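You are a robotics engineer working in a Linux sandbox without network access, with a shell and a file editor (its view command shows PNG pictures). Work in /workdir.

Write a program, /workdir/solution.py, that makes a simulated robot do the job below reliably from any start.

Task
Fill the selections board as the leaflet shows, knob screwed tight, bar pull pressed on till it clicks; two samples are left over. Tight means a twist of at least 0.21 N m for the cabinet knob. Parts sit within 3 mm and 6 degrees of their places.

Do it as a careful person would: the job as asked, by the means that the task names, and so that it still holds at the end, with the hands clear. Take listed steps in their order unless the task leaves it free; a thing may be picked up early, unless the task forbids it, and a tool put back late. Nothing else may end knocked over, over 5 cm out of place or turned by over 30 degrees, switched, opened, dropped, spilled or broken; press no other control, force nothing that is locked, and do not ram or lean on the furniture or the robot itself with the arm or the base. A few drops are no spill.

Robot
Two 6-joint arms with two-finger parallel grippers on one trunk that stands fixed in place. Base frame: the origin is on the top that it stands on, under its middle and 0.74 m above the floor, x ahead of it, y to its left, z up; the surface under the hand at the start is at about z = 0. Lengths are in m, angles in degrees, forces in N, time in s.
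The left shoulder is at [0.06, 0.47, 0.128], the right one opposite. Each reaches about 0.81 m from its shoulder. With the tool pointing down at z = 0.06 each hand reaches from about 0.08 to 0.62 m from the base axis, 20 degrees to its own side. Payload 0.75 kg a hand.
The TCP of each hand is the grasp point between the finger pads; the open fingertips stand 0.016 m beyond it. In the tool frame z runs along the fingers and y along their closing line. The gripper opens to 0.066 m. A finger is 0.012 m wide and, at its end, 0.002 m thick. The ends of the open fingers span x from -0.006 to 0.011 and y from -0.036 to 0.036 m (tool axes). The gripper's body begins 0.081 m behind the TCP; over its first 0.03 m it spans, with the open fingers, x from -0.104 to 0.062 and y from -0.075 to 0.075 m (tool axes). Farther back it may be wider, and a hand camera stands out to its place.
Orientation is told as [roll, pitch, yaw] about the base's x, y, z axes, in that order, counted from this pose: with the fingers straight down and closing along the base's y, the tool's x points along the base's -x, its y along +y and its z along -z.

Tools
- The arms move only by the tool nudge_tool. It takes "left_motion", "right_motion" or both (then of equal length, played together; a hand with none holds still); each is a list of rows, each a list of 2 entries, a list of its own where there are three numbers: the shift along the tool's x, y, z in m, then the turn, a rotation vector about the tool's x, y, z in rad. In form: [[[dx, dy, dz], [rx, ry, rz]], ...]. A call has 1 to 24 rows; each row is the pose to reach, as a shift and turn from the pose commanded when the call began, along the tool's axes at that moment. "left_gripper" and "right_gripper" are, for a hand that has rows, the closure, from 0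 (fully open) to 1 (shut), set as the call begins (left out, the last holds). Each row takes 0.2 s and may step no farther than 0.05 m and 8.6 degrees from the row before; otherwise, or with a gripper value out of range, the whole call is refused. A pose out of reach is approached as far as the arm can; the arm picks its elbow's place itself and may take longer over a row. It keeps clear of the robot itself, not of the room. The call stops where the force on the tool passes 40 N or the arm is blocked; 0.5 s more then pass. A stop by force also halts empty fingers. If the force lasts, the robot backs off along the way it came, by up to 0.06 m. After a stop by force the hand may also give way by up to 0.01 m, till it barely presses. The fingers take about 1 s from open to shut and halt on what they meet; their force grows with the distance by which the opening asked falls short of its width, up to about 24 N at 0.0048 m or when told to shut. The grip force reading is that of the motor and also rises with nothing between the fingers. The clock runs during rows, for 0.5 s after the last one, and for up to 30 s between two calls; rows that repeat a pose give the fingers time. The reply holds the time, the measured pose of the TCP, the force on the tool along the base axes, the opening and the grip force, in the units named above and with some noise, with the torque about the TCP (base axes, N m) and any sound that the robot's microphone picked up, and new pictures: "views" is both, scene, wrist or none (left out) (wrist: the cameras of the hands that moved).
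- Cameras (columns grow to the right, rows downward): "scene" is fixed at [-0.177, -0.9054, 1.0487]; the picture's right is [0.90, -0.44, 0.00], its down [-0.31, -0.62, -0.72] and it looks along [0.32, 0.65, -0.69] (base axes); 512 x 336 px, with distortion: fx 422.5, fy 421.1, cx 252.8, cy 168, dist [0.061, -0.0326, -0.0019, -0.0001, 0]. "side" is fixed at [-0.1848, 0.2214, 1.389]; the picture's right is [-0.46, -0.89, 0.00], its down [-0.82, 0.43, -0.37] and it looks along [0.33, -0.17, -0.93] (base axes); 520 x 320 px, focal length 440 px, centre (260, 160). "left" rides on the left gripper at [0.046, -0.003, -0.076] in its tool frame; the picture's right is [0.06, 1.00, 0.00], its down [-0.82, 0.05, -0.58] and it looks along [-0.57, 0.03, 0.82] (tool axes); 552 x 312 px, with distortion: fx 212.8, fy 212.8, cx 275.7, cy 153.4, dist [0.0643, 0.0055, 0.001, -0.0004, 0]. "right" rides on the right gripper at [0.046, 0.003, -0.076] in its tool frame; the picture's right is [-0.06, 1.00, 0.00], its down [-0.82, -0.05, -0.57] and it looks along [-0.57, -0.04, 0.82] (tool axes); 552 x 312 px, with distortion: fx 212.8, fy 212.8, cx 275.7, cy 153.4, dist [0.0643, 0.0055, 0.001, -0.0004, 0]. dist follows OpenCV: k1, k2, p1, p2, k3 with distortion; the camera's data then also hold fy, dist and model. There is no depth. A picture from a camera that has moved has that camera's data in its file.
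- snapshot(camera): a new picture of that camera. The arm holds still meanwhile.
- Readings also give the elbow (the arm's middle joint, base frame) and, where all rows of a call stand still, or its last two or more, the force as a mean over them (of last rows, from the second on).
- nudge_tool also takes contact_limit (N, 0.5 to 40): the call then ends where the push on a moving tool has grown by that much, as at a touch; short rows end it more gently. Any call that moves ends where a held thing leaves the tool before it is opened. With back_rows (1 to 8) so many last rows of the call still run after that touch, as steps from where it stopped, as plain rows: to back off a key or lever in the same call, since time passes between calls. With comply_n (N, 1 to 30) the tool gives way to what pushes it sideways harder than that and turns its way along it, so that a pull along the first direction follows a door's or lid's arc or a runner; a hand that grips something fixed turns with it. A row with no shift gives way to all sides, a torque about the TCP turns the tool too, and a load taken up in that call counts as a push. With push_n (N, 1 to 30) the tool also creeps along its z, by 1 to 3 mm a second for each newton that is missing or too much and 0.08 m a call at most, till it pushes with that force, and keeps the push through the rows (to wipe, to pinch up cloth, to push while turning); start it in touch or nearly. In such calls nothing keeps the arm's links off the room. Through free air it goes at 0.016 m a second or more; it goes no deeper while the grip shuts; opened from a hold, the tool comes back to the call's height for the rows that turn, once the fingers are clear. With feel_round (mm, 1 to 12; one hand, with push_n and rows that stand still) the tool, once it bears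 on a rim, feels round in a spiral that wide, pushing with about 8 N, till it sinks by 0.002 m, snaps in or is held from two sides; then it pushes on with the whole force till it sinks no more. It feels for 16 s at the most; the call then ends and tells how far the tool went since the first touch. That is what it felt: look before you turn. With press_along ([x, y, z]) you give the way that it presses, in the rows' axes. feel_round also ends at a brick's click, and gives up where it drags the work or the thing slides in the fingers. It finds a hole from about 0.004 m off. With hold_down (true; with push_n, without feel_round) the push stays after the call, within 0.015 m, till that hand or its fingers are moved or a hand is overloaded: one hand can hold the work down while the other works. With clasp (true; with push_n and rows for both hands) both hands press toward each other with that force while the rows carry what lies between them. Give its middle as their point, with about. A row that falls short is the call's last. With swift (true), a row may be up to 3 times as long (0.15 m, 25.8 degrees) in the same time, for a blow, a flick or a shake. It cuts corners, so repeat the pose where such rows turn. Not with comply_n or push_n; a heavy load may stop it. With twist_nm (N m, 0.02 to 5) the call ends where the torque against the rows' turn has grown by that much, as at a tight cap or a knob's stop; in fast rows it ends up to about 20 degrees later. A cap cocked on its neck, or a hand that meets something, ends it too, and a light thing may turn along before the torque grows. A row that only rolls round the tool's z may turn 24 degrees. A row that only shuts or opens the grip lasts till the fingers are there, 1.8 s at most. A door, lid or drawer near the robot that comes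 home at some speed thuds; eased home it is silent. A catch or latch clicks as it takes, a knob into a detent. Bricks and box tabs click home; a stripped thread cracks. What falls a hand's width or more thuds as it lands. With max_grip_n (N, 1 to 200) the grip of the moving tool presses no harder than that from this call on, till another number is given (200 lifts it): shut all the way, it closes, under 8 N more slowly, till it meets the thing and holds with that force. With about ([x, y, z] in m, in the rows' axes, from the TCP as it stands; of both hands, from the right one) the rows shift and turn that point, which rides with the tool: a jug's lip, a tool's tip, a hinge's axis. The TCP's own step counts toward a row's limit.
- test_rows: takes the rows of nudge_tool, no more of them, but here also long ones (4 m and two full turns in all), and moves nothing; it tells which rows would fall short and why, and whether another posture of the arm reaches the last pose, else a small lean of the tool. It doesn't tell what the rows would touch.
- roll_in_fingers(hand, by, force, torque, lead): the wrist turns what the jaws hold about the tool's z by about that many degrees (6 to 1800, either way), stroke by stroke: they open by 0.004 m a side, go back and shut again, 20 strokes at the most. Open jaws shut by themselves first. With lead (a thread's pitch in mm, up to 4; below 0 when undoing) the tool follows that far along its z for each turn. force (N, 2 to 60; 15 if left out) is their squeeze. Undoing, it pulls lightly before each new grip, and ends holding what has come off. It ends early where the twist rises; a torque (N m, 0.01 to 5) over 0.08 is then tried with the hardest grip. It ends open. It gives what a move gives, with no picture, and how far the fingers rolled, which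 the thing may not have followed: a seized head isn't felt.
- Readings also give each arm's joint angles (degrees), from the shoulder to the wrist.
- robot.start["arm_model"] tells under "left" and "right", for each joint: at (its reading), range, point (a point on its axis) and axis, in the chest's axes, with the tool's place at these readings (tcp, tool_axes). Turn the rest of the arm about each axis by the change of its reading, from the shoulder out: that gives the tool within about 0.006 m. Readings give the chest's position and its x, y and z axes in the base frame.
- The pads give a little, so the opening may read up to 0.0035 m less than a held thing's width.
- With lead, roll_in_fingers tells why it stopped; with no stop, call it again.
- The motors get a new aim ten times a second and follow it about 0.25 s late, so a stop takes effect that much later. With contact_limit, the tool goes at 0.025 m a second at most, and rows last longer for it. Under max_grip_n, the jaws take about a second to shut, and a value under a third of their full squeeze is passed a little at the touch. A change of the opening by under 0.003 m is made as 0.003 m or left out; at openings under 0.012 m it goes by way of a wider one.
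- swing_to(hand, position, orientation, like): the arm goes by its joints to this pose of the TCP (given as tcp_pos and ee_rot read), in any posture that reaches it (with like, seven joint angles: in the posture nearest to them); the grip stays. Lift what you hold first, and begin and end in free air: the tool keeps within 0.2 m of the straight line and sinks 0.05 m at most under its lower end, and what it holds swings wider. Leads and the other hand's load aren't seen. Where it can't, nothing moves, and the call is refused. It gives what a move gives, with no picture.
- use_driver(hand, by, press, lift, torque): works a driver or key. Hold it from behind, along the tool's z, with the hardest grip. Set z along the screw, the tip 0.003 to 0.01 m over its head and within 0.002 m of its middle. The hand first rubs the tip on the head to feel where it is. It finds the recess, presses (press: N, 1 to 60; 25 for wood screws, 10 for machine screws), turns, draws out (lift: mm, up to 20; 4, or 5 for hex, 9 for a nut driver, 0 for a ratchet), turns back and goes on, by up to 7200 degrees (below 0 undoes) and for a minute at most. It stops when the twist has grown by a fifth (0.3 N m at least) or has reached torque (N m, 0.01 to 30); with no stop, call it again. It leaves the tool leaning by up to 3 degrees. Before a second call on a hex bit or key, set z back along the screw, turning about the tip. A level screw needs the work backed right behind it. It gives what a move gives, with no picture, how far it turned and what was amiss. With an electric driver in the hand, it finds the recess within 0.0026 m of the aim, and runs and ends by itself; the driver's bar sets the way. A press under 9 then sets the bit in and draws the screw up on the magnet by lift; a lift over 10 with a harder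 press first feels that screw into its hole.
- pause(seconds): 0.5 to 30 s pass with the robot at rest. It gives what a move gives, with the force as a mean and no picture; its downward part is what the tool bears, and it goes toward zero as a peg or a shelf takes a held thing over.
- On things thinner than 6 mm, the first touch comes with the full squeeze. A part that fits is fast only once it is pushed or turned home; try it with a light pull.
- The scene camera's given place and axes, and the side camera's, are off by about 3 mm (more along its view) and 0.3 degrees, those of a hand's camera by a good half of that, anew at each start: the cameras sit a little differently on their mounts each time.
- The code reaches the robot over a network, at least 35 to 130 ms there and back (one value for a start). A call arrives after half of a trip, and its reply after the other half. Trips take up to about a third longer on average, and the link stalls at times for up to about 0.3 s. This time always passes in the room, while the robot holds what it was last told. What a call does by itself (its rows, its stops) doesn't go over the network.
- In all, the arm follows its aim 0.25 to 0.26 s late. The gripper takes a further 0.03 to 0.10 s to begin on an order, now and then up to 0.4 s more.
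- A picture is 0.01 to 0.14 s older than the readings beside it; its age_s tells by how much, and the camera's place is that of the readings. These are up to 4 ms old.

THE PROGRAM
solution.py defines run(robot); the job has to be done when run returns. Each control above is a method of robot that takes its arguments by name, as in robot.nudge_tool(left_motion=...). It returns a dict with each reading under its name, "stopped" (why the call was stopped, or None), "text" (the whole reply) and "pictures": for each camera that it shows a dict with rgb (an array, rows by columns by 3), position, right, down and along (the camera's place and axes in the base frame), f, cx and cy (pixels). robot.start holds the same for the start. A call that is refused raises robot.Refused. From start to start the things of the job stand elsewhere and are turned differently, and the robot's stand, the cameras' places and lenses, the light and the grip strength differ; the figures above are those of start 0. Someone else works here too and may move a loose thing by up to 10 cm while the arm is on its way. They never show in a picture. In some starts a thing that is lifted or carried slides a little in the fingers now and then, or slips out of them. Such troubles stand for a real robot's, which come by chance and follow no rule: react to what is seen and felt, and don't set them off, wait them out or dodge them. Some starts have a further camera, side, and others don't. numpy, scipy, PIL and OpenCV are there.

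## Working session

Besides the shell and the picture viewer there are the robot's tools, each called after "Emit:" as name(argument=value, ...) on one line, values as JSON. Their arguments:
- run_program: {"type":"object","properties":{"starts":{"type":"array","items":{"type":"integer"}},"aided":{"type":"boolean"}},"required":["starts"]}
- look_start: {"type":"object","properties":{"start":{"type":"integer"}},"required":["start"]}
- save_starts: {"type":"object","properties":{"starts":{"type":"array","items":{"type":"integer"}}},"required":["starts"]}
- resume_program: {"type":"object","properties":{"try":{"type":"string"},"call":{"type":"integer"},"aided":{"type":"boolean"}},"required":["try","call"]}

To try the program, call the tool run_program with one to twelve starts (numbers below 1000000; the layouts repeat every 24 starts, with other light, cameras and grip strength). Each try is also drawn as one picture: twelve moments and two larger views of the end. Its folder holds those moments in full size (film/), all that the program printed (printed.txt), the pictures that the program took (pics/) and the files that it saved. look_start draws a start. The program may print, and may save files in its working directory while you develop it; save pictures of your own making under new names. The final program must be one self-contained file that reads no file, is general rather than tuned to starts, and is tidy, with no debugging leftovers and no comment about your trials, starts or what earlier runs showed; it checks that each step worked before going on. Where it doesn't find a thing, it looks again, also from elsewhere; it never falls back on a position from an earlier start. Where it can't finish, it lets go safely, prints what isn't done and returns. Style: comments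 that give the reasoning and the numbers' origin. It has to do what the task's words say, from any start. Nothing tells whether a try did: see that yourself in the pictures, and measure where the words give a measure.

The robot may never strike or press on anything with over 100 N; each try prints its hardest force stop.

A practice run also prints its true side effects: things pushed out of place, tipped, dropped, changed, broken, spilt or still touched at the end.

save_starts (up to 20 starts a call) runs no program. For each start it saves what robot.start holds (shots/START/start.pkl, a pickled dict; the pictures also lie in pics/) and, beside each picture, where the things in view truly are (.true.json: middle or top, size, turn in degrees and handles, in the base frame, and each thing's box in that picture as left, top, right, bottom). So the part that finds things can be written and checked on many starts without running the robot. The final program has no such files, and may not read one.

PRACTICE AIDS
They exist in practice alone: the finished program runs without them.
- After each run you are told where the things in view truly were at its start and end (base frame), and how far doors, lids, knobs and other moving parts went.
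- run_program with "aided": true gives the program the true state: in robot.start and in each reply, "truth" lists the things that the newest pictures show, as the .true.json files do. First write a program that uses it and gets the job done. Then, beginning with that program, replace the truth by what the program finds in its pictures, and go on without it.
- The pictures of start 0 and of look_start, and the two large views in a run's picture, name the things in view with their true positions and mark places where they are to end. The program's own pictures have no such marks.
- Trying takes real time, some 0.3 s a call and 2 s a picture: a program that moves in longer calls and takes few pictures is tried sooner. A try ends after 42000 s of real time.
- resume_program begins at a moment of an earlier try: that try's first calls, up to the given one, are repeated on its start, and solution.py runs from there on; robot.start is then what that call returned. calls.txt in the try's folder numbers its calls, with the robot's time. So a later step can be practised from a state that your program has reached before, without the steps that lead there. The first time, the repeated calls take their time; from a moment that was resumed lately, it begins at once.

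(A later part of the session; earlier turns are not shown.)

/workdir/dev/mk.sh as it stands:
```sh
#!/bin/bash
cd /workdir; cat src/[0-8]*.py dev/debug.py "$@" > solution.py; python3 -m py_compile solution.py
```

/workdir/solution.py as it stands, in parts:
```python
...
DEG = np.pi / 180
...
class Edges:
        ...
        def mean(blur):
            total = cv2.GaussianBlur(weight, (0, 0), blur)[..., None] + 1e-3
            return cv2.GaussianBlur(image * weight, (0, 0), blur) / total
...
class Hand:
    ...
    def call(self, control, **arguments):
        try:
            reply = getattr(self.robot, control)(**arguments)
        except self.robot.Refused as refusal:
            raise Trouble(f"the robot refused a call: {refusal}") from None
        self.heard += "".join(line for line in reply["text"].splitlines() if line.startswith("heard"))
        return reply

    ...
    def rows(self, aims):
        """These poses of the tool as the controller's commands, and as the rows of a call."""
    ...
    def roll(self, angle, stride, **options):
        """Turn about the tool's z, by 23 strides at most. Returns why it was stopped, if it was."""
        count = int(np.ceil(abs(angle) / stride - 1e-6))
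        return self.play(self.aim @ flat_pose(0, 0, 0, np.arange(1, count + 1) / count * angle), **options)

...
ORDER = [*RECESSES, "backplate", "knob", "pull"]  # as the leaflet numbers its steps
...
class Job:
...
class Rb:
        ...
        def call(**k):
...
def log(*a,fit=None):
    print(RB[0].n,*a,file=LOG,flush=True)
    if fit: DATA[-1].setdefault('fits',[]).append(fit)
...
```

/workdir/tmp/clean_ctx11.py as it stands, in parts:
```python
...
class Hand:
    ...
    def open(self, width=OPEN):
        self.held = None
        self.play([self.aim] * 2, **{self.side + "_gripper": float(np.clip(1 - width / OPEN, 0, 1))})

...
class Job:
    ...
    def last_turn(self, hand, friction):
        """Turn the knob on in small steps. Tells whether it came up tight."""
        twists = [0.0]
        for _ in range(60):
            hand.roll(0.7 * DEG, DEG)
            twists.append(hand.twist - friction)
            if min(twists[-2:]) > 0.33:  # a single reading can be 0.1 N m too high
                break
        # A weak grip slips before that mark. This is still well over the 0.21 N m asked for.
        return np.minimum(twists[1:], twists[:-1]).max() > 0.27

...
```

Emit:
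run_program(starts=[208,210,212,213], aided=true)

```text
start 208: the program ran to its end; ended at 871 s after 446 calls; force stops 0; side effects: none; picture: runs/041_start208/film.png
truly, at the start (base frame, m): oak flooring sample middle [0.517, 0.31, 0.01], turned 107.0 degrees; walnut flooring sample middle [0.383, 0.224, 0.01], turned -90.0 degrees; marble counter sample middle [0.096, 0.184, 0.01], turned 21.0 degrees; granite counter sample middle [0.185, 0.236, 0.01], turned -136.0 degrees; teal hexagon tile middle [0.299, -0.287, 0.009], turned 50.0 degrees; orange hexagon tile middle [0.49, -0.349, 0.009], turned -32.0 degrees; green paint puck middle [0.135, -0.078, 0.009], turned 101.0 degrees; blue paint puck middle [0.125, -0.239, 0.009], turned 48.0 degrees; yellow paint puck middle [0.33, -0.481, 0.009], turned -11.0 degrees; knob backplate middle [0.228, -0.425, 0.005], turned -10.0 degrees; cabinet knob middle [0.453, -0.149, 0.015], turned -176.0 degrees; bar pull middle [0.34, -0.357, 0.007], turned -86.0 degrees; selections board middle [0.305, -0.01, 0.023], turned -90.0 degrees; ash flooring sample middle [0.36, 0.3, 0.01], turned -90.0 degrees; pink paint puck middle [0.222, -0.31, 0.009], turned -90.0 degrees; selections leaflet middle [0.594, -0.042, 0.133], turned -88.0 degrees
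truly, at the end (base frame, m): oak flooring sample middle [0.517, 0.31, 0.01], turned 107.0 degrees; walnut flooring sample middle [0.383, 0.224, 0.01], turned -90.0 degrees; marble counter sample middle [0.096, 0.184, 0.01], turned 21.0 degrees; granite counter sample middle [0.185, 0.236, 0.01], turned -136.0 degrees; teal hexagon tile middle [0.299, -0.287, 0.009], turned 50.0 degrees; orange hexagon tile middle [0.49, -0.349, 0.009], turned -32.0 degrees; green paint puck middle [0.135, -0.078, 0.009], turned 101.0 degrees; blue paint puck middle [0.125, -0.239, 0.009], turned 48.0 degrees; yellow paint puck middle [0.33, -0.481, 0.009], turned -11.0 degrees; knob backplate middle [0.344, -0.105, 0.03], turned 77.0 degrees; cabinet knob middle [0.345, -0.105, 0.05], turned 148.0 degrees; bar pull middle [0.34, -0.357, 0.007], turned -86.0 degrees; ash flooring sample middle [0.36, 0.3, 0.01], turned -90.0 degrees; pink paint puck middle [0.222, -0.31, 0.009], turned -90.0 degrees
The board is filled.
calls 446 t 871.1

start 210: the program ran to its end; ended at 815 s after 431 calls; force stops 0; side effects: none; picture: runs/041_start210/film.png
truly, at the start (base frame, m): oak flooring sample middle [0.374, 0.464, 0.01], turned -14.0 degrees; walnut flooring sample middle [0.289, 0.282, 0.01], turned -93.0 degrees; marble counter sample middle [0.035, 0.277, 0.01], turned -70.0 degrees; granite counter sample middle [0.072, 0.16, 0.01], turned -12.0 degrees; teal hexagon tile middle [0.44, -0.249, 0.009], turned -100.0 degrees; orange hexagon tile middle [0.18, -0.405, 0.009], turned -94.0 degrees; green paint puck middle [0.333, -0.24, 0.009], turned 58.0 degrees; blue paint puck middle [0.099, -0.224, 0.009], turned -99.0 degrees; yellow paint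 puck middle [0.254, -0.374, 0.009], turned -48.0 degrees; knob backplate middle [0.085, -0.343, 0.005], turned 40.0 degrees; cabinet knob middle [0.023, -0.199, 0.015], turned -71.0 degrees; bar pull middle [0.399, -0.352, 0.007], turned -166.0 degrees; selections leaflet middle [0.511, 0.077, 0.133], turned -95.0 degrees; selections board middle [0.255, 0.04, 0.023], turned -90.0 degrees; ash flooring sample middle [0.31, 0.35, 0.01], turned -90.0 degrees; pink paint puck middle [0.172, -0.26, 0.009], turned -90.0 degrees
truly, at the end (base frame, m): oak flooring sample middle [0.374, 0.464, 0.01], turned -14.0 degrees; walnut flooring sample middle [0.289, 0.282, 0.01], turned -93.0 degrees; marble counter sample middle [0.035, 0.277, 0.01], turned -70.0 degrees; granite counter sample middle [0.072, 0.16, 0.01], turned -12.0 degrees; teal hexagon tile middle [0.44, -0.249, 0.009], turned -100.0 degrees; orange hexagon tile middle [0.18, -0.405, 0.009], turned -94.0 degrees; green paint puck middle [0.333, -0.24, 0.009], turned 58.0 degrees; blue paint puck middle [0.099, -0.224, 0.009], turned -99.0 degrees; yellow paint puck middle [0.254, -0.374, 0.009], turned -48.0 degrees; knob backplate middle [0.295, -0.055, 0.03], turned 86.0 degrees; cabinet knob middle [0.295, -0.055, 0.05], turned -17.0 degrees; bar pull middle [0.399, -0.352, 0.007], turned -166.0 degrees; ash flooring sample middle [0.31, 0.35, 0.01], turned -90.0 degrees; pink paint puck middle [0.172, -0.26, 0.009], turned -90.0 degrees; selections leaflet middle [0.511, 0.077, 0.133], turned -95.0 degrees
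The board is filled.
calls 431 t 814.7

start 212: the program ran to its end; ended at 744 s after 383 calls; force stops 0; side effects: none; picture: runs/041_start212/film.png
truly, at the start (base frame, m): oak flooring sample middle [0.267, 0.384, 0.01], turned -73.0 degrees; walnut flooring sample middle [0.401, 0.207, 0.01], turned -87.0 degrees; marble counter sample middle [0.258, 0.25, 0.01], turned -86.0 degrees; granite counter sample middle [0.031, 0.174, 0.01], turned 51.0 degrees; teal hexagon tile middle [0.07, -0.113, 0.009], turned -24.0 degrees; orange hexagon tile middle [0.049, -0.313, 0.009], turned 118.0 degrees; green paint puck middle [0.171, -0.238, 0.009], turned 89.0 degrees; blue paint puck middle [0.086, -0.21, 0.009], turned -71.0 degrees; yellow paint puck middle [0.452, -0.367, 0.009], turned 135.0 degrees; knob backplate middle [0.455, -0.12, 0.005], turned -27.0 degrees; cabinet knob middle [0.41, -0.282, 0.015], turned -158.0 degrees; bar pull middle [0.245, -0.434, 0.007], turned 101.0 degrees; selections board middle [0.305, -0.01, 0.023], turned -90.0 degrees; ash flooring sample middle [0.36, 0.3, 0.01], turned -90.0 degrees; selections leaflet middle [0.611, -0.095, 0.133], turned -94.0 degrees; pink paint puck middle [0.222, -0.31, 0.009], turned -90.0 degrees
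truly, at the end (base frame, m): oak flooring sample middle [0.267, 0.384, 0.01], turned -73.0 degrees; walnut flooring sample middle [0.401, 0.207, 0.01], turned -87.0 degrees; marble counter sample middle [0.258, 0.25, 0.01], turned -86.0 degrees; granite counter sample middle [0.031, 0.174, 0.01], turned 51.0 degrees; teal hexagon tile middle [0.07, -0.113, 0.009], turned -24.0 degrees; orange hexagon tile middle [0.049, -0.313, 0.009], turned 118.0 degrees; green paint puck middle [0.171, -0.238, 0.009], turned 89.0 degrees; blue paint puck middle [0.086, -0.21, 0.009], turned -71.0 degrees; yellow paint puck middle [0.452, -0.367, 0.009], turned 135.0 degrees; knob backplate middle [0.346, -0.105, 0.03], turned -117.0 degrees; cabinet knob middle [0.345, -0.105, 0.05], turned -3.0 degrees; bar pull middle [0.245, -0.434, 0.007], turned 101.0 degrees; ash flooring sample middle [0.36, 0.3, 0.01], turned -90.0 degrees; pink paint puck middle [0.222, -0.31, 0.009], turned -90.0 degrees; porch column middle [0.428, 0.795, 0.024], turned -90.0 degrees; selections leaflet middle [0.611, -0.095, 0.133], turned -94.0 degrees
The board is filled.
calls 383 t 744.3

start 213: the program ran to its end; ended at 806 s after 416 calls; force stops 0; side effects: none; picture: runs/041_start213/film.png
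truly, at the start (base frame, m): oak flooring sample middle [0.25, 0.425, 0.01], turned 83.0 degrees; walnut flooring sample middle [0.293, 0.259, 0.01], turned -86.0 degrees; marble counter sample middle [-0.018, 0.297, 0.01], turned -36.0 degrees; granite counter sample middle [0.138, 0.286, 0.01], turned -64.0 degrees; teal hexagon tile middle [0.271, -0.391, 0.009], turned 52.0 degrees; orange hexagon tile middle [0.163, -0.35, 0.009], turned 40.0 degrees; green paint puck middle [0.104, 0.045, 0.009], turned 173.0 degrees; blue paint puck middle [0.469, -0.281, 0.009], turned 127.0 degrees; yellow paint puck middle [0.413, -0.119, 0.009], turned 91.0 degrees; knob backplate middle [0.393, -0.192, 0.005], turned 110.0 degrees; cabinet knob middle [0.194, -0.186, 0.015], turned 110.0 degrees; bar pull middle [0.315, -0.275, 0.007], turned -64.0 degrees; ash flooring sample middle [0.31, 0.35, 0.01], turned -90.0 degrees; pink paint puck middle [0.172, -0.26, 0.009], turned -90.0 degrees; selections leaflet middle [0.566, 0.097, 0.133], turned -88.0 degrees
truly, at the end (base frame, m): oak flooring sample middle [0.25, 0.425, 0.01], turned 83.0 degrees; walnut flooring sample middle [0.293, 0.259, 0.01], turned -86.0 degrees; marble counter sample middle [-0.018, 0.297, 0.01], turned -36.0 degrees; granite counter sample middle [0.138, 0.286, 0.01], turned -64.0 degrees; teal hexagon tile middle [0.271, -0.391, 0.009], turned 52.0 degrees; orange hexagon tile middle [0.163, -0.35, 0.009], turned 40.0 degrees; green paint puck middle [0.104, 0.045, 0.009], turned 173.0 degrees; blue paint puck middle [0.469, -0.281, 0.009], turned 127.0 degrees; yellow paint puck middle [0.413, -0.119, 0.009], turned 91.0 degrees; knob backplate middle [0.295, -0.056, 0.03], turned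 113.0 degrees; cabinet knob middle [0.295, -0.055, 0.05], turned -152.0 degrees; bar pull middle [0.315, -0.275, 0.007], turned -64.0 degrees; ash flooring sample middle [0.31, 0.35, 0.01], turned -90.0 degrees; pink paint puck middle [0.172, -0.26, 0.009], turned -90.0 degrees; selections leaflet middle [0.566, 0.097, 0.133], turned -88.0 degrees
The board is filled.
calls 416 t 806.0
```

```bash
cd /workdir; for r in runs/041_start*; do echo $r; grep -E 'TIGHT|heard' $r/log.txt | cut -c1-420; done; cp tmp/clean_ctx11.py solution.py; md5sum solution.py
```

```text
runs/041_start208
334 TIGHT last_turn True friction 0.06 twist 0.4 knob before (154.0, 0.05) after (145.0, 0.05)
402 TIGHT check 1 (145.0, 0.05) 0.10/0.0 0.05/0.0 0.17/0.0 0.23/0.0 0.26/-1.0 0.23/-1.0 0.15/-1.0 0.16/-1.0 0.19/-1.0 0.17/-1.0 0.18/-1.0 0.17/-1.0 0.15/-1.0 0.16/-1.0 0.17/-1.0 0.18/-1.0 0.22/-1.0 0.18/-1.0 0.24/-1.0 0.30/-1.0 0.29/-1.0 0.25/-1.0 0.27/-1.0 0.33/-1.0 0.34/-2.0
442 TIGHT check -1 (143.0, 0.05) -0.09/0.0 -0.17/0.0 -0.25/0.0 -0.29/1.0 -0.40/1.0 -0.38/1.0 -0.42/1.0 -0.37/2.0 -0.41/2.0 -0.37/3.0 -0.38/4.0 -0.37/4.0 -0.35/5.0
444 TIGHT keys {'name': 'cabinet knob', 'centre': [0.345, -0.105, 0.05], 'size': [0.032, 0.032, 0.029], 'yaw': 148.0, 'tilt': 0, 'foot_top_z': [0.035, 0.064]}
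runs/041_start210
320 TIGHT last_turn True friction 0.06 twist 0.44 knob before (-15.0, 0.05) after (-20.0, 0.05)
385 TIGHT check 1 (-21.0, 0.05) -0.05/0.0 0.08/0.0 0.17/0.0 0.21/0.0 0.30/0.0 0.26/0.0 0.27/0.0 0.11/0.0 0.27/0.0 0.26/0.0 0.24/0.0 0.25/0.0 0.24/0.0 0.22/0.0 0.22/0.0 0.24/0.0 0.20/0.0 0.22/0.0 0.26/0.0 0.29/-1.0 0.30/-1.0 0.34/-1.0 0.36/-1.0 0.32/-1.0 0.32/-1.0
427 TIGHT check -1 (-22.0, 0.05) -0.11/0.0 -0.21/0.0 -0.22/0.0 -0.30/0.0 -0.37/0.0 -0.41/0.0 -0.40/1.0 -0.41/1.0 -0.42/2.0 -0.35/3.0 -0.40/3.0 -0.38/4.0 -0.36/4.0 -0.33/5.0
429 TIGHT keys {'name': 'cabinet knob', 'centre': [0.295, -0.055, 0.05], 'size': [0.032, 0.032, 0.029], 'yaw': -17.0, 'tilt': 0, 'foot_top_z': [0.035, 0.064]}
runs/041_start212
308 TIGHT last_turn True friction 0.07 twist 0.44 knob before (-3.0, 0.05) after (-8.0, 0.05)
336 TIGHT check 1 (-8.0, 0.05) 0.04/0.0 0.20/0.0 0.25/0.0 0.22/0.0 0.28/0.0 0.39/0.0
379 TIGHT check -1 (-8.0, 0.05) 0.04/0.0 -0.10/0.0 -0.10/0.0 -0.18/0.0 -0.25/0.0 -0.33/0.0 -0.37/0.0 -0.33/1.0 -0.32/2.0 -0.33/2.0 -0.37/3.0 -0.27/3.0 -0.28/4.0 -0.29/4.0 -0.24/5.0
381 TIGHT keys {'name': 'cabinet knob', 'centre': [0.345, -0.105, 0.05], 'size': [0.032, 0.032, 0.029], 'yaw': -3.0, 'tilt': 0, 'foot_top_z': [0.035, 0.064]}
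runs/041_start213
328 TIGHT last_turn True friction 0.06 twist 0.39 knob before (-147.0, 0.05) after (-156.0, 0.05)
359 TIGHT check 1 (-156.0, 0.05) 0.06/0.0 0.15/0.0 0.21/0.0 0.31/0.0 0.30/0.0 0.35/0.0 0.43/-1.0
412 TIGHT check -1 (-157.0, 0.05) -0.09/0.0 -0.12/0.0 -0.24/0.0 -0.28/0.0 -0.26/1.0 -0.25/1.0 -0.28/1.0 -0.32/1.0 -0.24/1.0 -0.29/1.0 -0.32/1.0 -0.32/1.0 -0.32/1.0 -0.30/1.0 -0.36/1.0 -0.30/2.0 -0.31/3.0 -0.29/3.0 -0.28/4.0 -0.27/5.0
414 TIGHT keys {'name': 'cabinet knob', 'centre': [0.295, -0.055, 0.05], 'size': [0.032, 0.032, 0.029], 'yaw': -152.0, 'tilt': 0, 'foot_top_z': [0.035, 0.064]}
24fd7ebe1f0eb56b0b65dd1e16763299  solution.py
```

```bash
cd /workdir && cat > tmp/tight2.py <<'E'
ORDER[:]=['backplate','knob']
def kyaw(hand):
    hand.call('snapshot',camera=hand.side);return TRUTH['knob']['yaw'],TRUTH['backplate']['centre'][:2]
def last_turn(self,hand,friction):
    y0,c0=kyaw(hand);rows=[];tw=[]
    log('TIGHT friction',round(friction,3),'backplate',c0,'grip',self.grip_read)
    for n in range(72):
        hand.roll(0.7*DEG,DEG);tw.append(hand.twist)
        if n%3==2:
            y,c=kyaw(hand);rows.append(f'{np.mean(tw[-3:]):.2f}/{(y0-y+180)%360-180:.0f}')
            if np.mean(tw[-3:])>0.68 or 'crack' in hand.heard: break
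    log('TIGHT on',' '.join(rows),'backplate',c,hand.heard);rows=[]
    for n in range(75):
        hand.roll(-1.0*DEG,DEG);tw.append(hand.twist)
        if n%3==2:
            y,c=kyaw(hand);rows.append(f'{np.mean(tw[-3:]):.2f}/{(y0-y+180)%360-180:.0f}')
            if (y0-y+180)%360-180<-25: break
    log('TIGHT off',' '.join(rows),'backplate',c,hand.heard)
    return True
Job.last_turn=last_turn
_note=Hand.note
def note(self,reply):
    _note(self,reply);Job.grip_read=reply[self.side+'_gripper_force']
Hand.note=note
E
dev/mk.sh tmp/tight2.py
```

```text
(no output)
```

Emit:
run_program(starts=[200,201,202,203,204,213], aided=true)

```text
start 200: the program ran to its end; ended at 701 s after 399 calls; force stops 0; side effects: none; picture: runs/042_start200/film.png
truly, at the start (base frame, m): oak flooring sample middle [0.439, 0.436, 0.01], turned -96.0 degrees; walnut flooring sample middle [0.424, 0.224, 0.01], turned -103.0 degrees; marble counter sample middle [0.241, 0.307, 0.01], turned 53.0 degrees; granite counter sample middle [0.131, 0.101, 0.01], turned -141.0 degrees; teal hexagon tile middle [0.425, -0.262, 0.009], turned 95.0 degrees; orange hexagon tile middle [0.262, -0.244, 0.009], turned 12.0 degrees; green paint puck middle [0.113, -0.053, 0.009], turned 146.0 degrees; blue paint puck middle [0.394, -0.372, 0.009], turned -33.0 degrees; yellow paint puck middle [0.463, -0.332, 0.009], turned -91.0 degrees; knob backplate middle [0.166, -0.355, 0.005], turned 12.0 degrees; cabinet knob middle [0.134, -0.255, 0.015], turned 91.0 degrees; bar pull middle [0.322, -0.468, 0.007], turned 52.0 degrees; ash flooring sample middle [0.36, 0.3, 0.01], turned -90.0 degrees; selections board middle [0.305, -0.01, 0.023], turned -90.0 degrees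; selections leaflet middle [0.586, -0.068, 0.133], turned -85.0 degrees; pink paint puck middle [0.222, -0.31, 0.009], turned -90.0 degrees
truly, at the end (base frame, m): oak flooring sample middle [0.439, 0.436, 0.01], turned -96.0 degrees; walnut flooring sample middle [0.424, 0.224, 0.01], turned -103.0 degrees; marble counter sample middle [0.241, 0.307, 0.01], turned 53.0 degrees; granite counter sample middle [0.131, 0.101, 0.01], turned -141.0 degrees; teal hexagon tile middle [0.425, -0.262, 0.009], turned 95.0 degrees; orange hexagon tile middle [0.262, -0.244, 0.009], turned 12.0 degrees; green paint puck middle [0.113, -0.053, 0.009], turned 146.0 degrees; blue paint puck middle [0.394, -0.372, 0.009], turned -33.0 degrees; yellow paint puck middle [0.463, -0.332, 0.009], turned -91.0 degrees; knob backplate middle [0.345, -0.106, 0.03], turned 58.0 degrees; cabinet knob middle [0.345, -0.105, 0.05], turned -163.0 degrees; bar pull middle [0.322, -0.468, 0.007], turned 52.0 degrees; ash flooring sample middle [0.36, 0.3, 0.01], turned -90.0 degrees; pink paint puck middle [0.222, -0.31, 0.009], turned -90.0 degrees; porch column middle [0.428, 0.795, 0.024], turned -90.0 degrees
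The board is filled.
calls 399 t 701.3

start 201: the program ran to its end; ended at 745 s after 436 calls; force stops 0; side effects: none; picture: runs/042_start201/film.png
truly, at the start (base frame, m): oak flooring sample middle [0.369, 0.455, 0.01], turned 129.0 degrees; walnut flooring sample middle [0.333, 0.211, 0.01], turned -92.0 degrees; marble counter sample middle [0.061, 0.151, 0.01], turned -129.0 degrees; granite counter sample middle [0.195, 0.261, 0.01], turned -113.0 degrees; teal hexagon tile middle [0.397, -0.425, 0.009], turned -139.0 degrees; orange hexagon tile middle [0.196, -0.238, 0.009], turned -1.0 degrees; green paint puck middle [0.32, -0.371, 0.009], turned 51.0 degrees; blue paint puck middle [0.062, -0.338, 0.009], turned 66.0 degrees; yellow paint puck middle [0.407, 0.049, 0.009], turned -93.0 degrees; knob backplate middle [0.419, -0.309, 0.005], turned -159.0 degrees; cabinet knob middle [0.232, -0.46, 0.015], turned -30.0 degrees; bar pull middle [0.024, -0.219, 0.007], turned -142.0 degrees; selections board middle [0.255, -0.01, 0.023], turned -90.0 degrees; ash flooring sample middle [0.31, 0.3, 0.01], turned -90.0 degrees; pink paint puck middle [0.172, -0.31, 0.009], turned -90.0 degrees; selections leaflet middle [0.565, 0.032, 0.133], turned -93.0 degrees
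truly, at the end (base frame, m): oak flooring sample middle [0.369, 0.455, 0.01], turned 129.0 degrees; walnut flooring sample middle [0.333, 0.211, 0.01], turned -92.0 degrees; marble counter sample middle [0.061, 0.151, 0.01], turned -129.0 degrees; granite counter sample middle [0.195, 0.261, 0.01], turned -113.0 degrees; teal hexagon tile middle [0.397, -0.425, 0.009], turned -139.0 degrees; orange hexagon tile middle [0.196, -0.238, 0.009], turned -1.0 degrees; green paint puck middle [0.32, -0.371, 0.009], turned 51.0 degrees; blue paint puck middle [0.062, -0.338, 0.009], turned 66.0 degrees; yellow paint puck middle [0.407, 0.049, 0.009], turned -93.0 degrees; knob backplate middle [0.295, -0.105, 0.03], turned -70.0 degrees; cabinet knob middle [0.295, -0.105, 0.05], turned 167.0 degrees; bar pull middle [0.024, -0.219, 0.007], turned -142.0 degrees; ash flooring sample middle [0.31, 0.3, 0.01], turned -90.0 degrees
The board is filled.
calls 436 t 745.0

start 202: the program ran to its end; ended at 779 s after 430 calls; force stops 0; side effects: none; picture: runs/042_start202/film.png
truly, at the start (base frame, m): oak flooring sample middle [0.504, 0.311, 0.01], turned -104.0 degrees; walnut flooring sample middle [0.381, 0.221, 0.01], turned -108.0 degrees; marble counter sample middle [0.206, 0.385, 0.01], turned 80.0 degrees; granite counter sample middle [0.25, 0.241, 0.01], turned 87.0 degrees; teal hexagon tile middle [0.249, -0.515, 0.009], turned -114.0 degrees; orange hexagon tile middle [0.526, -0.409, 0.009], turned 95.0 degrees; green paint puck middle [0.179, -0.369, 0.009], turned 167.0 degrees; blue paint puck middle [0.335, -0.238, 0.009], turned 12.0 degrees; yellow paint puck middle [0.37, -0.481, 0.009], turned 62.0 degrees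; knob backplate middle [0.541, -0.288, 0.005], turned 141.0 degrees; cabinet knob middle [0.213, -0.244, 0.015], turned 126.0 degrees; bar pull middle [0.398, -0.332, 0.007], turned -178.0 degrees; selections board middle [0.305, -0.01, 0.023], turned -90.0 degrees; ash flooring sample middle [0.36, 0.3, 0.01], turned -90.0 degrees; pink paint puck middle [0.222, -0.31, 0.009], turned -90.0 degrees; selections leaflet middle [0.604, 0.018, 0.133], turned -93.0 degrees
truly, at the end (base frame, m): oak flooring sample middle [0.504, 0.311, 0.01], turned -104.0 degrees; walnut flooring sample middle [0.381, 0.221, 0.01], turned -108.0 degrees; marble counter sample middle [0.206, 0.385, 0.01], turned 80.0 degrees; granite counter sample middle [0.25, 0.241, 0.01], turned 87.0 degrees; teal hexagon tile middle [0.249, -0.515, 0.009], turned -114.0 degrees; orange hexagon tile middle [0.526, -0.409, 0.009], turned 95.0 degrees; green paint puck middle [0.179, -0.369, 0.009], turned 167.0 degrees; blue paint puck middle [0.335, -0.238, 0.009], turned 12.0 degrees; yellow paint puck middle [0.37, -0.481, 0.009], turned 62.0 degrees; knob backplate middle [0.344, -0.105, 0.03], turned -26.0 degrees; cabinet knob middle [0.345, -0.105, 0.05], turned -137.0 degrees; bar pull middle [0.398, -0.332, 0.007], turned -178.0 degrees; ash flooring sample middle [0.36, 0.3, 0.01], turned -90.0 degrees; pink paint puck middle [0.222, -0.31, 0.009], turned -90.0 degrees
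The board is filled.
calls 430 t 779.1

start 203: the program ran to its end; ended at 758 s after 452 calls; force stops 0; side effects: none; picture: runs/042_start203/film.png
truly, at the start (base frame, m): oak flooring sample middle [0.224, 0.413, 0.01], turned 164.0 degrees; walnut flooring sample middle [0.4, 0.228, 0.01], turned 95.0 degrees; marble counter sample middle [0.071, 0.3, 0.01], turned -123.0 degrees; granite counter sample middle [0.187, 0.229, 0.01], turned 112.0 degrees; teal hexagon tile middle [0.455, -0.399, 0.009], turned 169.0 degrees; orange hexagon tile middle [0.279, -0.239, 0.009], turned -64.0 degrees; green paint puck middle [0.355, -0.45, 0.009], turned -30.0 degrees; blue paint puck middle [0.101, -0.23, 0.009], turned 13.0 degrees; yellow paint puck middle [0.498, -0.221, 0.009], turned 150.0 degrees; knob backplate middle [0.354, -0.337, 0.005], turned 11.0 degrees; cabinet knob middle [0.428, -0.482, 0.015], turned -7.0 degrees; bar pull middle [0.214, -0.412, 0.007], turned -5.0 degrees; selections board middle [0.305, -0.01, 0.023], turned -90.0 degrees; ash flooring sample middle [0.36, 0.3, 0.01], turned -90.0 degrees; pink paint puck middle [0.222, -0.31, 0.009], turned -90.0 degrees; selections leaflet middle [0.6, 0.079, 0.133], turned -84.0 degrees
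truly, at the end (base frame, m): oak flooring sample middle [0.224, 0.413, 0.01], turned 164.0 degrees; walnut flooring sample middle [0.4, 0.228, 0.01], turned 95.0 degrees; marble counter sample middle [0.071, 0.3, 0.01], turned -123.0 degrees; granite counter sample middle [0.187, 0.229, 0.01], turned 112.0 degrees; teal hexagon tile middle [0.455, -0.399, 0.009], turned 169.0 degrees; orange hexagon tile middle [0.279, -0.239, 0.009], turned -64.0 degrees; green paint puck middle [0.355, -0.45, 0.009], turned -30.0 degrees; blue paint puck middle [0.101, -0.23, 0.009], turned 13.0 degrees; yellow paint puck middle [0.498, -0.221, 0.009], turned 150.0 degrees; knob backplate middle [0.344, -0.105, 0.03], turned 72.0 degrees; cabinet knob middle [0.345, -0.105, 0.05], turned 164.0 degrees; bar pull middle [0.214, -0.412, 0.007], turned -5.0 degrees; ash flooring sample middle [0.36, 0.3, 0.01], turned -90.0 degrees; pink paint puck middle [0.222, -0.31, 0.009], turned -90.0 degrees
The board is filled.
calls 452 t 757.9

start 204: the program ran to its end; ended at 818 s after 450 calls; force stops 0; side effects: none; picture: runs/042_start204/film.png
truly, at the start (base frame, m): oak flooring sample middle [0.494, 0.442, 0.01], turned -112.0 degrees; walnut flooring sample middle [0.432, 0.224, 0.01], turned 88.0 degrees; marble counter sample middle [0.289, 0.373, 0.01], turned 12.0 degrees; granite counter sample middle [0.1, 0.118, 0.01], turned -157.0 degrees; teal hexagon tile middle [0.369, -0.453, 0.009], turned -1.0 degrees; orange hexagon tile middle [0.102, -0.093, 0.009], turned -31.0 degrees; green paint puck middle [0.101, -0.208, 0.009], turned -146.0 degrees; blue paint puck middle [0.468, -0.106, 0.009], turned 151.0 degrees; yellow paint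 puck middle [0.411, -0.388, 0.009], turned -166.0 degrees; knob backplate middle [0.252, -0.424, 0.005], turned -18.0 degrees; cabinet knob middle [0.379, -0.324, 0.015], turned -18.0 degrees; bar pull middle [0.419, -0.249, 0.007], turned 75.0 degrees; selections board middle [0.305, -0.01, 0.023], turned -90.0 degrees; ash flooring sample middle [0.36, 0.3, 0.01], turned -90.0 degrees; pink paint puck middle [0.222, -0.31, 0.009], turned -90.0 degrees; selections leaflet middle [0.614, 0.007, 0.133], turned -92.0 degrees
truly, at the end (base frame, m): oak flooring sample middle [0.494, 0.442, 0.01], turned -112.0 degrees; walnut flooring sample middle [0.432, 0.224, 0.01], turned 88.0 degrees; marble counter sample middle [0.289, 0.373, 0.01], turned 12.0 degrees; granite counter sample middle [0.1, 0.118, 0.01], turned -157.0 degrees; teal hexagon tile middle [0.369, -0.453, 0.009], turned -1.0 degrees; orange hexagon tile middle [0.102, -0.093, 0.009], turned -31.0 degrees; green paint puck middle [0.101, -0.208, 0.009], turned -146.0 degrees; blue paint puck middle [0.468, -0.106, 0.009], turned 151.0 degrees; yellow paint puck middle [0.411, -0.388, 0.009], turned -166.0 degrees; knob backplate middle [0.344, -0.105, 0.03], turned 80.0 degrees; cabinet knob middle [0.345, -0.105, 0.05], turned 171.0 degrees; bar pull middle [0.419, -0.249, 0.007], turned 75.0 degrees; ash flooring sample middle [0.36, 0.3, 0.01], turned -90.0 degrees; pink paint puck middle [0.222, -0.31, 0.009], turned -90.0 degrees; selections board middle [0.305, -0.01, 0.023], turned -90.0 degrees
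The board is filled.
calls 450 t 817.9

start 213: the program ran to its end; ended at 833 s after 507 calls; force stops 0; side effects: none; picture: runs/042_start213/film.png
truly, at the start (base frame, m): oak flooring sample middle [0.25, 0.425, 0.01], turned 83.0 degrees; walnut flooring sample middle [0.293, 0.259, 0.01], turned -86.0 degrees; marble counter sample middle [-0.018, 0.297, 0.01], turned -36.0 degrees; granite counter sample middle [0.138, 0.286, 0.01], turned -64.0 degrees; teal hexagon tile middle [0.271, -0.391, 0.009], turned 52.0 degrees; orange hexagon tile middle [0.163, -0.35, 0.009], turned 40.0 degrees; green paint puck middle [0.104, 0.045, 0.009], turned 173.0 degrees; blue paint puck middle [0.469, -0.281, 0.009], turned 127.0 degrees; yellow paint puck middle [0.413, -0.119, 0.009], turned 91.0 degrees; knob backplate middle [0.393, -0.192, 0.005], turned 110.0 degrees; cabinet knob middle [0.194, -0.186, 0.015], turned 110.0 degrees; bar pull middle [0.315, -0.275, 0.007], turned -64.0 degrees; ash flooring sample middle [0.31, 0.35, 0.01], turned -90.0 degrees; pink paint puck middle [0.172, -0.26, 0.009], turned -90.0 degrees; selections leaflet middle [0.566, 0.097, 0.133], turned -88.0 degrees
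truly, at the end (base frame, m): oak flooring sample middle [0.25, 0.425, 0.01], turned 83.0 degrees; walnut flooring sample middle [0.293, 0.259, 0.01], turned -86.0 degrees; marble counter sample middle [-0.018, 0.297, 0.01], turned -36.0 degrees; granite counter sample middle [0.138, 0.286, 0.01], turned -64.0 degrees; teal hexagon tile middle [0.271, -0.391, 0.009], turned 52.0 degrees; orange hexagon tile middle [0.163, -0.35, 0.009], turned 40.0 degrees; green paint puck middle [0.104, 0.045, 0.009], turned 173.0 degrees; blue paint puck middle [0.469, -0.281, 0.009], turned 127.0 degrees; yellow paint puck middle [0.413, -0.119, 0.009], turned 91.0 degrees; knob backplate middle [0.294, -0.057, 0.03], turned 106.0 degrees; cabinet knob middle [0.293, -0.057, 0.05], turned -111.0 degrees; bar pull middle [0.315, -0.275, 0.007], turned -64.0 degrees; ash flooring sample middle [0.31, 0.35, 0.01], turned -90.0 degrees; pink paint puck middle [0.172, -0.26, 0.009], turned -90.0 degrees; selections leaflet middle [0.566, 0.097, 0.133], turned -88.0 degrees
The board is filled.
calls 507 t 833.2
```

```bash
cd /workdir; for r in runs/042_start*; do echo $r; grep -E 'TIGHT|heard' $r/log.txt | cut -c1-420; done; cp tmp/clean_ctx11.py solution.py
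```

```text
runs/042_start200
286 TIGHT friction 0.06 backplate [0.345, -0.106] grip 26.0
326 TIGHT on 0.16/0 0.39/1 0.44/3 0.45/4 0.49/5 0.55/6 0.57/7 0.61/8 0.63/10 0.68/11 backplate [0.345, -0.106] 
390 TIGHT off 0.32/11 -0.10/11 -0.25/11 -0.33/11 -0.46/10 -0.47/7 -0.37/3 -0.28/-1 -0.17/-4 -0.08/-8 -0.06/-11 -0.06/-14 -0.06/-17 -0.07/-20 -0.08/-23 -0.08/-26 backplate [0.345, -0.106] 
runs/042_start201
299 TIGHT friction 0.06 backplate [0.295, -0.105] grip 33.2
363 TIGHT on 0.15/0 0.27/1 0.34/3 0.37/5 0.43/6 0.60/8 0.64/9 0.53/9 0.41/10 0.36/10 0.30/10 0.30/11 0.38/11 0.48/11 0.67/12 0.72/12 backplate [0.295, -0.105] 
427 TIGHT off 0.39/13 -0.08/13 -0.35/12 -0.55/11 -0.56/8 -0.44/4 -0.31/0 -0.22/-3 -0.11/-7 -0.08/-10 -0.10/-13 -0.09/-16 -0.09/-19 -0.09/-22 -0.09/-25 -0.12/-28 backplate [0.295, -0.105] 
runs/042_start202
309 TIGHT friction 0.067 backplate [0.344, -0.105] grip 33.5
357 TIGHT on 0.12/0 0.23/0 0.30/1 0.34/2 0.35/4 0.41/5 0.44/6 0.52/8 0.55/9 0.61/11 0.66/12 0.68/13 backplate [0.344, -0.105] 
421 TIGHT off 0.34/14 -0.11/13 -0.33/13 -0.47/13 -0.47/10 -0.42/6 -0.28/2 -0.19/-1 -0.17/-5 -0.10/-8 -0.07/-11 -0.03/-14 -0.01/-17 -0.02/-20 -0.00/-23 -0.06/-26 backplate [0.344, -0.105] 
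runs/042_start203
307 TIGHT friction 0.068 backplate [0.344, -0.105] grip 33.0
371 TIGHT on 0.14/0 0.26/2 0.26/3 0.30/4 0.30/4 0.25/4 0.34/5 0.38/7 0.38/8 0.48/9 0.50/11 0.55/12 0.61/13 0.62/15 0.67/16 0.70/17 backplate [0.344, -0.105] 
443 TIGHT off 0.39/18 -0.07/18 -0.36/17 -0.51/17 -0.56/15 -0.47/11 -0.40/7 -0.33/4 -0.25/1 -0.18/-3 -0.11/-6 -0.07/-9 -0.06/-13 -0.03/-16 -0.04/-18 -0.04/-22 -0.06/-25 -0.03/-28 backplate [0.344, -0.105] 
runs/042_start204
317 TIGHT friction 0.06 backplate [0.344, -0.105] grip 29.0
369 TIGHT on 0.17/0 0.30/2 0.32/3 0.33/4 0.36/6 0.44/7 0.46/8 0.55/10 0.53/11 0.58/12 0.60/13 0.65/15 0.73/16 backplate [0.344, -0.105] 
441 TIGHT off 0.35/16 -0.07/16 -0.19/16 -0.33/16 -0.46/15 -0.51/13 -0.40/9 -0.37/6 -0.24/2 -0.17/-1 -0.13/-4 -0.06/-8 -0.06/-11 -0.05/-14 -0.01/-18 -0.02/-21 -0.02/-23 -0.01/-26 backplate [0.344, -0.105] 
runs/042_start213
326 TIGHT friction 0.06 backplate [0.294, -0.057] grip 33.1
422 TIGHT on 0.11/1 0.24/2 0.29/4 0.35/6 0.41/8 0.43/9 0.51/11 0.58/13 0.61/14 0.62/15 0.58/15 0.58/16 0.54/16 0.56/17 0.53/17 0.45/18 0.42/18 0.36/18 0.30/18 0.37/18 0.47/19 0.54/19 0.66/19 0.72/20 backplate [0.294, -0.057] 
498 TIGHT off 0.35/20 -0.11/20 -0.39/20 -0.48/19 -0.65/19 -0.69/16 -0.60/12 -0.47/9 -0.38/5 -0.28/1 -0.20/-2 -0.08/-6 -0.09/-9 -0.08/-12 -0.05/-15 -0.03/-18 -0.05/-21 -0.06/-24 -0.06/-27 backplate [0.294, -0.057] 
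```

```bash
cd /workdir && python3 - <<'E'
p='src/70_job.py';s=open(p).read()
old='''            if min(twists[-2:]) > 0.33:  # a single reading can be 0.1 N m too high
'''
new='''            # About twice the twist asked for, since a knob holds a fifth less than it was done up
            # with. It takes two readings, as a single one can be 0.1 N m too high.
            if min(twists[-2:]) > 0.4:
'''
assert s.count(old)==1
open(p,'w').write(s.replace(old,new))
E
dev/final.sh; diff tmp/clean_ctx11.py solution.py; grep -c '#D' solution.py; awk 'length>110' solution.py | wc -l; cp solution.py tmp/clean_ctx11b.py; md5sum solution.py
```

```text
2066c2066,2068
<             if min(twists[-2:]) > 0.33:  # a single reading can be 0.1 N m too high
---
>             # About twice the twist asked for, since a knob holds a fifth less than it was done up
>             # with. It takes two readings, as a single one can be 0.1 N m too high.
>             if min(twists[-2:]) > 0.4:
0
0
fca9c7ac2ec7d300d4cf5d34259f9453  solution.py
```

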